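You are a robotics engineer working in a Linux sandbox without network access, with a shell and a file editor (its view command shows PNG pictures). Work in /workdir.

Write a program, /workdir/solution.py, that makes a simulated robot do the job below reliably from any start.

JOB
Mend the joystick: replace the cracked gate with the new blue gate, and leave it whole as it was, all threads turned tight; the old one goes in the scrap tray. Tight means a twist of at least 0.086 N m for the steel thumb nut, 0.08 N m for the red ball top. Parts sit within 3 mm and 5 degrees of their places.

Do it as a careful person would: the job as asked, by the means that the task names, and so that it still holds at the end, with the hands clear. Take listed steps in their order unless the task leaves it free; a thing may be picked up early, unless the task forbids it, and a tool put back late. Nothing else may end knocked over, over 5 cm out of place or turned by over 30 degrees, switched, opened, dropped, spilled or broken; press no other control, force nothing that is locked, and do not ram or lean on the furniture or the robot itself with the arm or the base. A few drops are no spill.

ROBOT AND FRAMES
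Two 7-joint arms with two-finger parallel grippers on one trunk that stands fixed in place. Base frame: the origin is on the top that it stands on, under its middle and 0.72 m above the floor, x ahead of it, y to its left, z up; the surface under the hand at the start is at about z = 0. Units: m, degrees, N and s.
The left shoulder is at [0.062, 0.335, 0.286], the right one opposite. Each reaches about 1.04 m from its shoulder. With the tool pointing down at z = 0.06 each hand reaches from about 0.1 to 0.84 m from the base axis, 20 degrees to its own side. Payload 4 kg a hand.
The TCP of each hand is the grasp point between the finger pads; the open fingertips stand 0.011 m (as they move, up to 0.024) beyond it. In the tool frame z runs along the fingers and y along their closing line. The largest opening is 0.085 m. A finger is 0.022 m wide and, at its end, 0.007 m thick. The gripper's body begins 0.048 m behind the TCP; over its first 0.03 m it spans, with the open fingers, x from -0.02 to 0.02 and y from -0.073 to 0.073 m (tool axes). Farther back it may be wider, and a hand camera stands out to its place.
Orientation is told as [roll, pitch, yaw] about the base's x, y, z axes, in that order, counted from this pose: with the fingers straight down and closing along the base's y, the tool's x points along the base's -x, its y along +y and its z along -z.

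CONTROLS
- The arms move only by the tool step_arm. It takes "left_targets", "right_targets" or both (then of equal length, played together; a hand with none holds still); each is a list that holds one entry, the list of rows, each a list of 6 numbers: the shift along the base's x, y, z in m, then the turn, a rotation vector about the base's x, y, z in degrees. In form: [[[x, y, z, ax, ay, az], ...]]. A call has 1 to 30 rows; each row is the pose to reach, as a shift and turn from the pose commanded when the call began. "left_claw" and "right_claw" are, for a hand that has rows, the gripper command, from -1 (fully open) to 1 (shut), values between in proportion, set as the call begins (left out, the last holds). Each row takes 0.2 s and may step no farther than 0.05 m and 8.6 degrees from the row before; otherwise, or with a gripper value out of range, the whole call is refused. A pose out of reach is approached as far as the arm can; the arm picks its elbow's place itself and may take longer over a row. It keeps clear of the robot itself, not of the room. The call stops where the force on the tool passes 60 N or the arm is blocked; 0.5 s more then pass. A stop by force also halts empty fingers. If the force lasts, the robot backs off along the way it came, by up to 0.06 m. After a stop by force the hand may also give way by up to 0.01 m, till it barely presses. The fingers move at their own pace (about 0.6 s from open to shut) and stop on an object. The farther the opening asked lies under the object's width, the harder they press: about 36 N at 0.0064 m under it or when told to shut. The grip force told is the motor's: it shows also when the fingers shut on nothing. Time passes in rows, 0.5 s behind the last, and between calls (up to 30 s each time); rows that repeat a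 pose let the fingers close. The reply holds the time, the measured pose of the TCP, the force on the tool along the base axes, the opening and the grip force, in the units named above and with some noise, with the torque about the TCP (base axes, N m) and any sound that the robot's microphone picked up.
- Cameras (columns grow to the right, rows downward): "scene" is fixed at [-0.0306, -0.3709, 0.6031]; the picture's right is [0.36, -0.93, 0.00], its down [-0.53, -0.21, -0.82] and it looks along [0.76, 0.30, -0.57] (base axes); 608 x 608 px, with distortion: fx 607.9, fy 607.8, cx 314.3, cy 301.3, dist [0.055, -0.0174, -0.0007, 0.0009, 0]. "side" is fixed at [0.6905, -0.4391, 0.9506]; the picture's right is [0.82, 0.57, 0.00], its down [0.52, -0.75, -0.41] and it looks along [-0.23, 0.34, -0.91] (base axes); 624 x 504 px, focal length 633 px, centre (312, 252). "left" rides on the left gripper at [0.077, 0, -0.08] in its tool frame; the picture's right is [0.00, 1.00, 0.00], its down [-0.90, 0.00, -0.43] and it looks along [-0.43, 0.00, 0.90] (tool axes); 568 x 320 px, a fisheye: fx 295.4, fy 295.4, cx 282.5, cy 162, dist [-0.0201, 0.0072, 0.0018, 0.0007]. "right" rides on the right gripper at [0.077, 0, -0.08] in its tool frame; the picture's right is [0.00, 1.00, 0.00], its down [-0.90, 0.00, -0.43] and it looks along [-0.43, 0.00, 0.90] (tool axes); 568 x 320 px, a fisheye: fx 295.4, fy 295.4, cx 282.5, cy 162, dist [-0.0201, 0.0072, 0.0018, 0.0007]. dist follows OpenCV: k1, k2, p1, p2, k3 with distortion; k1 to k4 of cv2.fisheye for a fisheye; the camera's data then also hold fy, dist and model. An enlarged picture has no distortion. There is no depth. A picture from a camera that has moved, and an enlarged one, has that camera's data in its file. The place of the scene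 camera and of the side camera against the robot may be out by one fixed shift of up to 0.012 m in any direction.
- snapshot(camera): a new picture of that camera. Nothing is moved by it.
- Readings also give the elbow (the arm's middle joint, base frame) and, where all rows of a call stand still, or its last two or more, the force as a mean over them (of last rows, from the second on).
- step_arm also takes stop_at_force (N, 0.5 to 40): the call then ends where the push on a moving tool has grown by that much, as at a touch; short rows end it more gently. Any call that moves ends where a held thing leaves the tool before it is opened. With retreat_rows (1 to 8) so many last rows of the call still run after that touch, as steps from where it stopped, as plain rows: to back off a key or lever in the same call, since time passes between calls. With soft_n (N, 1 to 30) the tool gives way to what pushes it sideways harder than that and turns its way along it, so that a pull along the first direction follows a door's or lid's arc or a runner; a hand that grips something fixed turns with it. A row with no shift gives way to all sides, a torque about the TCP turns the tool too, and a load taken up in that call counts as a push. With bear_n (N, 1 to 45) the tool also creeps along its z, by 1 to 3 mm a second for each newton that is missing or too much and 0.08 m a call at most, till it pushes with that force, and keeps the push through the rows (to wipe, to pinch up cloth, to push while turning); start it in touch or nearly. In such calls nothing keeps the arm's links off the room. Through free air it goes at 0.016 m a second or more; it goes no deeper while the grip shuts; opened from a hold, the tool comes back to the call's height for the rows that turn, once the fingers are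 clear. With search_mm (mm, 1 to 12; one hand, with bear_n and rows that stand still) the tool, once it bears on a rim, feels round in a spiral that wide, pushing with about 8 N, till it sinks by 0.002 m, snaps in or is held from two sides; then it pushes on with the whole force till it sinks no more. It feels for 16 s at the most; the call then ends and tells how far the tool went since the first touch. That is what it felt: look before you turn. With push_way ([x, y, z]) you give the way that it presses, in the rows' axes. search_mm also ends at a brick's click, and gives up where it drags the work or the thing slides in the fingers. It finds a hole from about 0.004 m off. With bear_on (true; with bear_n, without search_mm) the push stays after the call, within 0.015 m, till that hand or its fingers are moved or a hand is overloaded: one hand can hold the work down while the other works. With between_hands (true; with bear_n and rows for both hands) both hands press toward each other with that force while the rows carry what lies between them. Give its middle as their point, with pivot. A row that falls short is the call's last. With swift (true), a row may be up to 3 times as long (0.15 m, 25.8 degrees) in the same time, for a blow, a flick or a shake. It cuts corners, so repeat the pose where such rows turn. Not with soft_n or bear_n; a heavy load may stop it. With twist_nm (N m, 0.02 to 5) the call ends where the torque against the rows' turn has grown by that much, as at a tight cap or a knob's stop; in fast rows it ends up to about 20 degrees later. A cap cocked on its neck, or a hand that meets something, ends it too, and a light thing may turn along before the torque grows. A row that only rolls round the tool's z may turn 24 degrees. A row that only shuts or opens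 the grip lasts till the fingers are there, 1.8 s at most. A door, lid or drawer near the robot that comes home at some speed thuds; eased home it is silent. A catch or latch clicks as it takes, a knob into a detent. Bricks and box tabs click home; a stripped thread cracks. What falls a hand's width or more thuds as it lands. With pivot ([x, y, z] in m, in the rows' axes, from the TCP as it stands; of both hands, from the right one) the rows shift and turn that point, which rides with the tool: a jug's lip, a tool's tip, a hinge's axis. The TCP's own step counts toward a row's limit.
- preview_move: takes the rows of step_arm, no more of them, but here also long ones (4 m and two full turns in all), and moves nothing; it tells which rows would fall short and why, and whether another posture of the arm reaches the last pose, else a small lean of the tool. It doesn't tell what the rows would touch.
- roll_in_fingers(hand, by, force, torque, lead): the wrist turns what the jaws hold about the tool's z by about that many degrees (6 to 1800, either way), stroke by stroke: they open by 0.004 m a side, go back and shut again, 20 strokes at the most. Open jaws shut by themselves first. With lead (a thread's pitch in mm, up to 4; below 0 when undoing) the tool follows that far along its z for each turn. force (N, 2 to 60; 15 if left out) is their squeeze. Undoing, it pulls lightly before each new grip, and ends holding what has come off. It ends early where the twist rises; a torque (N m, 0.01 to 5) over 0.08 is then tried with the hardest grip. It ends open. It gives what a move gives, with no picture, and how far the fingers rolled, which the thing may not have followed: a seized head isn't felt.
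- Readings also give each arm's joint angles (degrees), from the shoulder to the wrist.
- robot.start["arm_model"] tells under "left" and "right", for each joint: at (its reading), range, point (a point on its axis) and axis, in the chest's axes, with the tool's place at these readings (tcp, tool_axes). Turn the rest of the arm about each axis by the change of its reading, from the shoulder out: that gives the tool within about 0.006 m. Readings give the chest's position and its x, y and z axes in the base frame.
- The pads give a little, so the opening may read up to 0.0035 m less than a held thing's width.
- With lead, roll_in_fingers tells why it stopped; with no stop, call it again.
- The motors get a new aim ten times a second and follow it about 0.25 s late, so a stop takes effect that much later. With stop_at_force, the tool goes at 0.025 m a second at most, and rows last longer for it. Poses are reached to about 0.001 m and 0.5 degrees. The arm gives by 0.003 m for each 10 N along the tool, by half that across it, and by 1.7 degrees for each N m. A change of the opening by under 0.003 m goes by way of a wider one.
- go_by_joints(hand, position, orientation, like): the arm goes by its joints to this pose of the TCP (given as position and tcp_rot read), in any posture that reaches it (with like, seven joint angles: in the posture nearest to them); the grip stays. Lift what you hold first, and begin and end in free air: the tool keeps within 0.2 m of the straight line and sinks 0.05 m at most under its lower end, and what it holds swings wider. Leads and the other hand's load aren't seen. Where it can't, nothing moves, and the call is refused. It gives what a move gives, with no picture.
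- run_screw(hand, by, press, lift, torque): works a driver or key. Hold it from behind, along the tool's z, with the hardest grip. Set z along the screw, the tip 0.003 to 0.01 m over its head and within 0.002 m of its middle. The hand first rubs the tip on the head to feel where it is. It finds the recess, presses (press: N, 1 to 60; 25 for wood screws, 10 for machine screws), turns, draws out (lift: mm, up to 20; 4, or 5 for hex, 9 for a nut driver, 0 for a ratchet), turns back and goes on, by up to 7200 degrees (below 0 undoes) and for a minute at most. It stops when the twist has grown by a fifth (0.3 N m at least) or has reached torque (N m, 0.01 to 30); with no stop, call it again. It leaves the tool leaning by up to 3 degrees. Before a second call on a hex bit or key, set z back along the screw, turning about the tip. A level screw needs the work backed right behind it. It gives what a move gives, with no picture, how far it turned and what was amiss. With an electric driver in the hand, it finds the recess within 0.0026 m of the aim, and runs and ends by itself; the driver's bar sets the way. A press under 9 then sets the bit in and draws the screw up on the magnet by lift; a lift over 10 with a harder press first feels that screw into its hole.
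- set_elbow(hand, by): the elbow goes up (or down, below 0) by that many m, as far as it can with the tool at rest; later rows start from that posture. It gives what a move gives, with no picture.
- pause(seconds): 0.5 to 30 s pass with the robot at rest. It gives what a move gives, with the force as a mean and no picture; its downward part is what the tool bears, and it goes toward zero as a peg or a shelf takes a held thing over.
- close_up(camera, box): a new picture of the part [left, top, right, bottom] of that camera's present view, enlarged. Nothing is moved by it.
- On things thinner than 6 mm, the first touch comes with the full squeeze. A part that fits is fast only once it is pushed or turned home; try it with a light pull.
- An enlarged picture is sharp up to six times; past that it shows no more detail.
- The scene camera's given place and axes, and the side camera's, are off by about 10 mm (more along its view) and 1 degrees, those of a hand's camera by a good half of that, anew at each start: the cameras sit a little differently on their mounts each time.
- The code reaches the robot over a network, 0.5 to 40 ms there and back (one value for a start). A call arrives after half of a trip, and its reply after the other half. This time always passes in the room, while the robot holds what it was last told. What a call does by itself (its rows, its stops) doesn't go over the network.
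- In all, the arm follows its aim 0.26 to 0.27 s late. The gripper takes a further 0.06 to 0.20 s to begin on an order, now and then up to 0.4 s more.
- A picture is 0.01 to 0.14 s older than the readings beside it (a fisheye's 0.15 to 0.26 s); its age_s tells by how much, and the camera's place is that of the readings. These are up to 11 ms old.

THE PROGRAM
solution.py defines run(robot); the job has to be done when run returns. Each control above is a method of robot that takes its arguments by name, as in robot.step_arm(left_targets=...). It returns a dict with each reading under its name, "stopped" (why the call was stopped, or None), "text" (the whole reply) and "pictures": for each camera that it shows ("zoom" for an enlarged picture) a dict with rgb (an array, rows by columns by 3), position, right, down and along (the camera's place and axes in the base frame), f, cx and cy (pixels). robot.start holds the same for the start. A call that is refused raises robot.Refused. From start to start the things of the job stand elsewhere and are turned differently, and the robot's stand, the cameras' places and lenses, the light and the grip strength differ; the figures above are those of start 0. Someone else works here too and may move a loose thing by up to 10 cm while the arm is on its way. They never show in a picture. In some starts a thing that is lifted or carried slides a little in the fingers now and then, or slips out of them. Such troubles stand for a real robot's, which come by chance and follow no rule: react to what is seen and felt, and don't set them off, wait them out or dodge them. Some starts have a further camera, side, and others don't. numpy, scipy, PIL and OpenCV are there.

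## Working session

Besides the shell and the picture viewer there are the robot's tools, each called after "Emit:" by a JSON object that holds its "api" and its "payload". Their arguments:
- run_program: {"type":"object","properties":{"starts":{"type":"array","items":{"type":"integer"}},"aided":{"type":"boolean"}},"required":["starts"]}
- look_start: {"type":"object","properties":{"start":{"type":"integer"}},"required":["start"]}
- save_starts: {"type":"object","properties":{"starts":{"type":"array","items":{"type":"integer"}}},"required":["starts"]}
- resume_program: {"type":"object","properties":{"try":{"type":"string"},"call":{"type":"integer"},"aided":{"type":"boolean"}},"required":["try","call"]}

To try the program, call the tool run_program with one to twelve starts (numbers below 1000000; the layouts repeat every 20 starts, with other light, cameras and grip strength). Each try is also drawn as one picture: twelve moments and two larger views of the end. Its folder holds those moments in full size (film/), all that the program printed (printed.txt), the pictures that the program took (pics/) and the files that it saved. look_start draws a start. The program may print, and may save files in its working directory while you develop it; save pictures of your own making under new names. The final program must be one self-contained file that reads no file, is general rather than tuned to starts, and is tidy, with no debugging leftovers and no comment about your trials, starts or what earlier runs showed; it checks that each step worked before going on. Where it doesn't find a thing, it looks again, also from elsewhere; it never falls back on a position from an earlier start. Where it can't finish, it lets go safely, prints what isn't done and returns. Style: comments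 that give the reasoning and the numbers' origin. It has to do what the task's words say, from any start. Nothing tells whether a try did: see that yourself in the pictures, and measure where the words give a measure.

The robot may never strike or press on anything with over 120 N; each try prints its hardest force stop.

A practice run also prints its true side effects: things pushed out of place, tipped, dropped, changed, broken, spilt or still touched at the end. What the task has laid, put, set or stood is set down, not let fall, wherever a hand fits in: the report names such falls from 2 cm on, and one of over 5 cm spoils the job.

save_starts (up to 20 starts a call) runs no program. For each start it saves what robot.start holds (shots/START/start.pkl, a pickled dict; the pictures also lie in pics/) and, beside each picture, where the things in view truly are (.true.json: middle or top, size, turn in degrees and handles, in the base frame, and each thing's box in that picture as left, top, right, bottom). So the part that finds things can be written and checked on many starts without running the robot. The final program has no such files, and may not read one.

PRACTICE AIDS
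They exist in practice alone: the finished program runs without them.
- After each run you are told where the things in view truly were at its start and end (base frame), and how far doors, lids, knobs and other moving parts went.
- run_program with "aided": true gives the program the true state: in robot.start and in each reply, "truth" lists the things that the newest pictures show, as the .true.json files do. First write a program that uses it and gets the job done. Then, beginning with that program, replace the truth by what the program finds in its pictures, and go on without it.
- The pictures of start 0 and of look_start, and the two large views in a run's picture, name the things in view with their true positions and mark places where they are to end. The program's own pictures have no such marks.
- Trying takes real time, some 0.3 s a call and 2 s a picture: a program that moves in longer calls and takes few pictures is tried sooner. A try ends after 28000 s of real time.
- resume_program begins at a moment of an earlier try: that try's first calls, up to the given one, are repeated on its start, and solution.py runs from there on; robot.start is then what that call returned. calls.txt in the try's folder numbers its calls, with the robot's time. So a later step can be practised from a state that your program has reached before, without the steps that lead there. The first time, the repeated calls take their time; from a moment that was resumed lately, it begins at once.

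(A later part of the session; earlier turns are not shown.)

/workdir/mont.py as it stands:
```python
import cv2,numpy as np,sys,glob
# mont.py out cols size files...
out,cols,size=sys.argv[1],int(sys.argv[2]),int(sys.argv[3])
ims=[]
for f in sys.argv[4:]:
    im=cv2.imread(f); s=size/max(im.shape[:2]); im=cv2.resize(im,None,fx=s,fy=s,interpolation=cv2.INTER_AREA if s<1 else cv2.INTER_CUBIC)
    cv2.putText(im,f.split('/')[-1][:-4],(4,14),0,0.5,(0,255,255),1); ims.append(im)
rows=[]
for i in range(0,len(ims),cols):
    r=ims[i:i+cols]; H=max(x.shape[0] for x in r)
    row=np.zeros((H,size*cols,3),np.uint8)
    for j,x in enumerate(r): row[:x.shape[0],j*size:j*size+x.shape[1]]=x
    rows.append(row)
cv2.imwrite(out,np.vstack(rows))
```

```bash
cd /workdir && sed -n '/== unscrew nut0/,/== unscrew nut1/p' runs/012_start40/log.txt | cut -c1-180 | head -100
```

```text
== unscrew nut0
  t=200.2 1x[0.0, 0.0, 28.2]   -> [586.1, -323.8, 139.6] [0.2, 0.3, -85.2] F=[-0.8, 0.3, -1.0] Tz=0.0 o=24.5 g=0.1 j7=63.2 
  t=202.5 5x[10.1, 161.4, 15.0]/3 w30.0  -> [597.0, -162.0, 154.9] [0.0, 0.3, -88.4] F=[-0.4, -0.2, -0.9] Tz=-0.02 o=30.3 g=0.0 j7=47.9 
  pic p015_c
CASE [ 595.05 -160.75    1.56] 6 0.16
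  t=204.4 1x[1.1, -39.7, 0.0]   -> [598.9, -200.4, 155.0] [0.0, 0.3, -88.6] F=[-0.3, -0.7, 0.3] Tz=0.0 o=30.3 g=0.0 j7=50.3 
  t=208.8 10x[0.0, 0.0, 0.0]/217   -> [596.3, -201.1, 154.9] [0.0, 0.3, 54.1] F=[-0.9, 0.6, 0.0] Tz=0.01 o=30.3 g=0.0 j7=-105.1 
  t=209.9 2x[0.0, 0.0, -57.1]/0 w30.0  -> [597.1, -201.7, 96.3] [0.1, 0.3, 54.1] F=[-0.6, 0.5, 0.7] Tz=-0.01 o=30.3 g=0.0 j7=-102.7 
  t=211.3 4x[0.0, 0.0, -18.0]  {'stop_at_force': 4} -> [597.0, -200.8, 78.6] [0.1, 0.3, 54.1] F=[0.3, -0.1, -0.1] Tz=0.04 o=30.3 g=0.0 j7=-102.1 
  t=212.2 1x[0.0, 0.0, 0.0] w0.0  -> [596.4, -200.4, 78.3] [0.1, 0.3, 54.1] F=[-1.61, 0.52, 0.5] Tz=-0.01 o=20.1 g=36.9 j7=-102.2 
        true white dust sleeve1 [0.587, -0.322, 0.021] 6.0 0
GRIP nut0 0.0201 [ -0.3   0.  -25.3]
  t=216.4 12x[0.0, 0.0, 0.0]/269   -> [596.6, -201.4, 79.2] [0.1, 0.1, -36.8] F=[-1.2, -0.1, 0.2] Tz=0.02 o=20.1 g=36.9 j7=91.6 
        true steel thumb nut1 [0.596, -0.201, 0.06] -89.0 0
  t=218.0 5x[0.0, 0.0, 4.0]  {'stop_at_force': 5} -> [596.6, -201.4, 79.2] [0.1, 0.1, -36.7] F=[-1.0, -0.5, -0.2] Tz=0.0 o=20.1 g=37.0 j7=91.8 stopped in row 5 FORCE
  t=219.1 3x[0.0, 0.0, 1.3] w29.0  -> [596.6, -201.5, 80.2] [0.1, 0.1, -36.7] F=[0.07, 0.11, -0.03] Tz=0.02 o=28.9 g=0.1 j7=91.8 
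  t=223.2 12x[0.0, 0.0, 0.0]/259   -> [596.5, -201.1, 80.6] [-0.1, 0.1, 64.4] F=[-1.1, -0.7, 0.9] Tz=-0.01 o=28.9 g=0.1 j7=-91.5 
  t=224.3 1x[0.0, 0.0, 0.0] w0.0  -> [596.1, -201.1, 80.0] [0.1, 0.3, 64.4] F=[-0.21, 0.38, 0.29] Tz=-0.03 o=19.6 g=36.8 j7=-91.7 
  t=228.5 12x[0.0, 0.0, 0.0]/259   -> [596.2, -201.3, 80.6] [0.0, 0.4, -36.4] F=[-3.8, 0.9, 2.3] Tz=0.02 o=19.6 g=36.5 j7=93.1 
        true steel thumb nut1 [0.596, -0.201, 0.06] 171.0 0
  t=230.0 5x[0.0, 0.0, 4.0]  {'stop_at_force': 5} -> [596.2, -201.3, 80.6] [0.0, 0.4, -36.7] F=[0.4, 1.1, -0.4] Tz=0.02 o=19.6 g=36.7 j7=92.9 stopped in row 5 FORCE
  t=231.3 3x[0.0, 0.0, 0.5] w29.0  -> [596.6, -202.0, 80.7] [-0.1, 0.3, -36.8] F=[0.03, -0.09, -0.14] Tz=0.0 o=28.1 g=0.2 j7=93.0 
  t=235.6 12x[0.0, 0.0, 0.0]/260   -> [597.3, -200.9, 81.1] [0.0, 0.0, 63.1] F=[-0.2, 0.0, 0.8] Tz=-0.01 o=28.1 g=0.0 j7=-96.5 
  t=236.7 1x[0.0, 0.0, 0.0] w0.0  -> [596.3, -201.2, 80.9] [0.0, 0.0, 63.1] F=[0.01, 0.01, -0.13] Tz=-0.01 o=18.6 g=37.1 j7=-96.5 
  t=240.9 12x[0.0, 0.0, 0.0]/264   -> [596.3, -201.1, 81.5] [0.0, 0.1, -33.2] F=[-4.8, -0.1, 1.8] Tz=-0.02 o=18.6 g=37.3 j7=95.3 
        true steel thumb nut1 [0.596, -0.201, 0.061] 75.0 0
  t=242.4 5x[0.0, 0.0, 4.0]  {'stop_at_force': 5} -> [596.3, -201.1, 81.5] [0.0, 0.1, -33.3] F=[-0.5, -0.8, -0.7] Tz=0.01 o=18.6 g=36.6 j7=95.3 stopped in row 5 FORCE
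  t=243.8 3x[0.0, 0.0, 0.2] w29.0  -> [596.3, -201.1, 81.5] [0.0, 0.1, -33.3] F=[-0.32, 0.12, 0.27] Tz=0.03 o=29.3 g=0.1 j7=95.3 
  t=247.9 12x[0.0, 0.0, 0.0]/262   -> [596.6, -201.1, 82.0] [-0.2, 0.1, 64.2] F=[0.6, -0.1, 0.5] Tz=-0.02 o=29.3 g=0.0 j7=-92.2 
  t=249.1 1x[0.0, 0.0, 0.0] w0.0  -> [596.0, -201.5, 81.6] [0.0, 0.1, 64.3] F=[-0.8, 0.38, 0.22] Tz=0.01 o=19.4 g=37.2 j7=-92.1 
        true steel thumb nut1 [0.596, -0.201, 0.061] 74.0 0
  t=253.2 12x[0.0, 0.0, 0.0]/259   -> [595.8, -201.0, 82.3] [0.0, 0.2, -36.0] F=[-3.7, 1.5, 1.8] Tz=-0.01 o=19.4 g=36.7 j7=92.0 
        true steel thumb nut1 [0.596, -0.201, 0.061] -27.0 0
  t=254.7 5x[0.0, 0.0, 4.0]  {'stop_at_force': 5} -> [595.9, -201.0, 82.3] [0.0, 0.3, -36.0] F=[-2.4, 0.4, -3.1] Tz=0.01 o=19.4 g=37.0 j7=92.2 
        true blue gate1 [0.865, -0.127, 0.02] 5.0 0
  t=255.7 5x[0.0, 0.0, 20.0]  {'stop_at_force': 6} -> [597.3, -202.9, 82.1] [0.0, 0.2, -36.1] F=[-0.9, -3.1, 0.2] Tz=0.04 o=19.4 g=36.6 j7=92.4 stopped in row 2 FORCE
        true joystick case1 [0.664, -0.161, 0.05] 2.0 0
        true clear gate cover1 [0.596, -0.163, 0.05] 2.0 0
        true steel thumb nut1 [0.597, -0.203, 0.061] -28.0 0
        true steel thumb nut2 [0.594, -0.123, 0.059] 2.0 0
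        true cracked gate1 [0.596, -0.163, 0.042] 2.0 0
  t=257.0 3x[0.0, 0.0, 0.2] w29.0  -> [596.8, -200.7, 82.7] [0.0, 0.2, -36.6] F=[0.21, -0.03, -0.11] Tz=-0.01 o=28.6 g=0.1 j7=91.8 
  t=261.1 12x[0.0, 0.0, 0.0]/259   -> [596.7, -200.2, 83.1] [0.0, 0.1, 64.3] F=[0.3, -0.3, 0.1] Tz=0.01 o=28.6 g=0.1 j7=-89.5 
  t=262.1 1x[0.0, 0.0, 0.0] w0.0  -> [598.1, -201.7, 83.1] [-0.2, 0.1, 64.6] F=[1.78, -0.76, 0.22] Tz=0.0 o=20.1 g=36.9 j7=-89.1 
        true steel thumb nut1 [0.597, -0.203, 0.061] -29.0 0
  t=266.1 12x[0.0, 0.0, 0.0]/256   -> [598.6, -204.2, 83.6] [0.2, -0.4, -39.0] F=[1.6, -3.9, 0.3] Tz=0.0 o=20.1 g=36.6 j7=88.7 
        true steel thumb nut1 [0.597, -0.203, 0.062] -133.0 0
  t=267.7 5x[0.0, 0.0, 4.0]  {'stop_at_force': 5} -> [598.7, -204.2, 83.6] [0.1, -0.2, -39.0] F=[-2.8, -3.6, -0.9] Tz=0.03 o=20.1 g=37.0 j7=89.0 stopped in row 5 FORCE
        true joystick case1 [0.664, -0.16, 0.05] 2.0 0
  t=269.9 3x[0.0, 0.0, -0.8] w29.0  -> [596.7, -201.4, 82.4] [0.2, -0.1, -39.1] F=[0.25, 0.51, -0.17] Tz=0.0 o=28.7 g=0.1 j7=88.5 
  t=273.9 12x[0.0, 0.0, 0.0]/256   -> [597.0, -200.7, 83.4] [-0.2, 0.2, 65.0] F=[0.6, 0.3, -0.8] Tz=0.06 o=28.7 g=0.0 j7=-90.2 
  t=274.9 1x[0.0, 0.0, 0.0] w0.0  -> [598.1, -201.1, 82.8] [-0.4, 0.1, 65.0] F=[2.08, -0.24, 0.06] Tz=0.01 o=20.2 g=37.2 j7=-90.2 
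  t=279.0 12x[0.0, 0.0, 0.0]/257   -> [598.9, -204.3, 83.4] [0.0, -0.3, -37.6] F=[0.0, -4.4, 0.2] Tz=0.04 o=20.2 g=36.8 j7=90.2 
        true steel thumb nut1 [0.597, -0.203, 0.062] 125.0 0
  t=280.5 5x[0.0, 0.0, 4.0]  {'stop_at_force': 5} -> [598.8, -204.3, 83.4] [0.0, -0.2, -37.5] F=[-0.7, 0.1, 0.7] Tz=0.0 o=20.2 g=36.7 j7=90.4 stopped in row 5 FORCE
  t=281.8 3x[0.0, 0.0, 0.0] w29.0  -> [598.8, -204.3, 83.4] [0.0, -0.2, -37.5] F=[-0.02, -0.06, 0.17] Tz=0.02 o=28.8 g=0.0 j7=90.4 
  t=286.0 12x[0.0, 0.0, 0.0]/257   -> [599.1, -203.3, 83.7] [0.0, -0.2, 64.8] F=[0.4, 0.3, -0.5] Tz=0.01 o=28.8 g=0.0 j7=-90.8 
  t=287.1 1x[0.0, 0.0, 0.0] w0.0  -> [597.7, -202.7, 83.3] [0.3, -0.1, 64.9] F=[-1.99, 0.84, 0.68] Tz=0.0 o=20.0 g=36.2 j7=-90.8 
  t=291.2 12x[0.0, 0.0, 0.0]/258   -> [597.8, -203.1, 83.8] [0.0, -0.2, -37.1] F=[-4.7, -0.1, 2.7] Tz=0.0 o=19.6 g=36.9 j7=94.3 
        true steel thumb nut1 [0.597, -0.203, 0.063] 24.0 0
  t=292.9 5x[0.0, 0.0, 4.0]  {'stop_at_force': 5} -> [597.8, -203.1, 83.8] [-0.2, -0.2, -36.9] F=[-1.3, 0.7, 0.5] Tz=0.01 o=19.6 g=36.7 j7=94.6 stopped in row 5 FORCE
        true joystick repair board1 [0.656, -0.205, 0.008] 5.0 0
  t=294.2 3x[0.0, 0.0, 0.2] w29.0  -> [599.2, -204.6, 84.0] [0.1, -0.4, -37.1] F=[0.06, -0.51, -0.02] Tz=-0.02 o=29.0 g=0.3 j7=94.5 
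        true steel thumb nut1 [0.598, -0.203, 0.063] 24.0 0
  t=298.4 12x[0.0, 0.0, 0.0]/262   -> [599.4, -203.3, 84.8] [0.0, -0.2, 60.9] F=[-0.2, 0.3, 0.3] Tz=0.0 o=29.0 g=0.0 j7=-92.2 
  t=299.4 1x[0.0, 0.0, 0.0] w0.0  -> [597.9, -202.8, 84.5] [0.3, -0.1, 61.5] F=[-2.71, 0.8, 0.86] Tz=0.01 o=19.4 g=36.9 j7=-91.7 
  t=303.4 12x[0.0, 0.0, 0.0]/259   -> [597.9, -203.4, 85.1] [0.0, -0.4, -39.8] F=[-4.7, 0.7, 1.8] Tz=-0.01 o=19.4 g=36.8 j7=89.6 
        true steel thumb nut1 [0.598, -0.203, 0.064] -77.0 0
  t=305.1 5x[0.0, 0.0, 4.0]  {'stop_at_force': 5} -> [598.0, -203.4, 85.1] [-0.1, -0.3, -39.9] F=[-0.7, 0.5, -0.3] Tz=0.01 o=19.4 g=36.6 j7=89.6 stopped in row 5 FORCE
  t=306.5 3x[0.0, 0.0, -0.5] w29.0  -> [599.1, -203.9, 84.5] [-0.1, -0.3, -40.0] F=[-0.04, 0.11, -0.12] Tz=-0.02 o=29.3 g=0.1 j7=89.8 
  t=310.7 12x[0.0, 0.0, 0.0]/257   -> [598.9, -203.9, 84.2] [0.1, -0.1, 63.0] F=[-0.2, -0.2, 0.1] Tz=0.0 o=29.3 g=0.0 j7=-91.6 
  t=311.9 1x[0.0, 0.0, 0.0] w0.0  -> [598.0, -203.1, 84.0] [0.2, -0.1, 63.1] F=[-1.76, 0.66, 0.69] Tz=-0.01 o=19.1 g=36.8 j7=-91.6 
        true steel thumb nut1 [0.598, -0.203, 0.064] -79.0 0
        true steel thumb nut2 [0.595, -0.123, 0.059] 2.0 0
  t=315.9 12x[0.0, 0.0, 0.0]/259   -> [598.4, -203.5, 84.7] [0.0, 0.0, -37.9] F=[-5.1, 0.7, 0.0] Tz=-0.01 o=19.1 g=36.8 j7=91.1 
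        true joystick case1 [0.664, -0.161, 0.05] 2.0 0
        true steel thumb nut1 [0.598, -0.203, 0.064] 180.0 0
  t=317.6 5x[0.0, 0.0, 4.0]  {'stop_at_force': 5} -> [599.9, -204.9, 88.4] [0.2, -0.3, -38.3] F=[0.3, 0.0, 1.5] Tz=0.01 o=19.1 g=37.4 j7=90.9 
        true steel thumb nut1 [0.6, -0.205, 0.068] 179.0 0
  t=319.2 5x[0.0, 0.0, 20.0]  {'stop_at_force': 6} -> [599.2, -204.1, 108.0] [0.0, -0.2, -38.3] F=[-0.7, 0.2, 0.0] Tz=0.01 o=19.1 g=36.8 j7=91.8 
        true steel thumb nut1 [0.599, -0.204, 0.088] 179.0 0
STROKES 9
  t=320.1 1x[0.0, 0.0, 31.4]   -> [598.5, -204.3, 139.7] [0.1, -0.2, -38.3] F=[0.7, 0.2, -0.7] Tz=0.0 o=19.1 g=36.8 j7=93.4 
        true steel thumb nut1 [0.598, -0.204, 0.119] 179.0 0
  t=322.0 7x[48.2, -111.4, 0.0]/47   -> [646.9, -315.6, 139.7] [0.1, -0.2, -85.1] F=[-0.9, 0.5, -1.0] Tz=0.0 o=19.1 g=36.4 j7=65.4 
        true steel thumb nut1 [0.647, -0.315, 0.119] 132.0 0
  pic p016_hp_nut0
  t=324.3 3x[0.0, 0.0, -99.7]   -> [644.7, -315.5, 39.4] [0.0, -0.3, -85.1] F=[-0.5, 0.3, 1.0] Tz=-0.02 o=19.1 g=36.9 j7=61.4 
        true steel thumb nut1 [0.645, -0.315, 0.019] 132.0 0
  t=325.9 7x[0.0, 0.0, -14.0]  {'stop_at_force': 3} -> [646.0, -315.6, 33.4] [-0.1, -0.3, -85.2] F=[-0.2, -0.8, -0.1] Tz=-0.01 o=19.1 g=37.5 j7=61.4 stopped in row 6 FORCE
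        true steel thumb nut1 [0.646, -0.315, 0.013] 132.0 0
PUT nut0 [ 645.9 -315.4    8.1]
  t=327.1 1x[0.0, 0.0, 0.0] w30.0  -> [646.3, -316.6, 33.4] [-0.1, -0.3, -85.1] F=[0.0, 0.03, 0.25] Tz=-0.01 o=30.3 g=0.1 j7=61.5 
        true steel thumb nut1 [0.646, -0.316, 0.013] 132.0 0
  t=328.1 2x[0.0, 0.0, 70.0]   -> [647.2, -317.7, 106.0] [0.0, -0.2, -85.1] F=[-0.4, -0.3, 0.2] Tz=0.0 o=30.3 g=0.0 j7=64.7 
  pic p017_d_nut0
== unscrew nut1
```

```bash
cd /workdir && ls runs/012_start45/*.png | xargs -n1 basename | tr '\n' ' '; python3 mont.py pics/m1.png 4 480 runs/012_start{40,45,48,49}/p*_lz_cover.png runs/012_start{40,45,48,49}/p*_lz_nut0.png runs/012_start45/p*_lz_{nut1,sleeve,ball}.png runs/012_start45/p*_hz_sleeve.png;  python3 mont.py pics/m2.png 4 480 runs/012_start{40,45,48,49}/p*_hz_cover.png runs/012_start{40,45,48,49}/p*_he_cover.png runs/012_start{40,48,49}/p*_he_nut0.png runs/012_start45/p*_hz_ball.png
```

```text
film.png p001_o.png p002_s.png p003_s.png p004_s.png p005_s.png p006_s.png p007_s.png p008_c.png p009_hp_ball.png p010_d_ball.png p011_c.png p012_hg_sleeve.png p013_hp_sleeve.png p014_d_sleeve.png p015_c.png p016_hp_nut0.png p017_d_nut0.png p018_c.png p019_hp_nut1.png p020_d_nut1.png p021_c.png p022_hg_cover.png p023_hp_cover.png p024_d_cover.png p025_c.png p026_hg_old.png p027_hp_old.png p028_d_old.png p029_o2.png p030_b.png p031_b2.png p032_hg_new.png p033_hl_new.png p034_h_new.png p035_hz_new.png p036_he_new.png p037_hs_new.png p038_e_new.png p039_l_cover.png p040_lz_cover.png p041_hg_cover.png p042_h_cover.png p043_hz_cover.png p044_he_cover.png p045_hs_cover.png p046_e_cover.png p047_l_nut0.png p048_lz_nut0.png p049_hg_nut0.png p050_h_nut0.png p051_hz_nut0.png p052_he_nut0.png p053_hs_nut0.png p054_e_nut0.png p055_l_nut1.png p056_lz_nut1.png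 p057_hg_nut1.png p058_h_nut1.png p059_hz_nut1.png p060_he_nut1.png p061_hs_nut1.png p062_e_nut1.png p063_l_sleeve.png p064_lz_sleeve.png p065_hg_sleeve.png p066_h_sleeve.png p067_hz_sleeve.png p068_he_sleeve.png p069_hs_sleeve.png p070_e_sleeve.png p071_l_ball.png p072_lz_ball.png p073_hg_ball.png p074_h_ball.png p075_hz_ball.png p076_he_ball.png p077_hs_ball.png p078_e_ball.png p079_o3.png 
```

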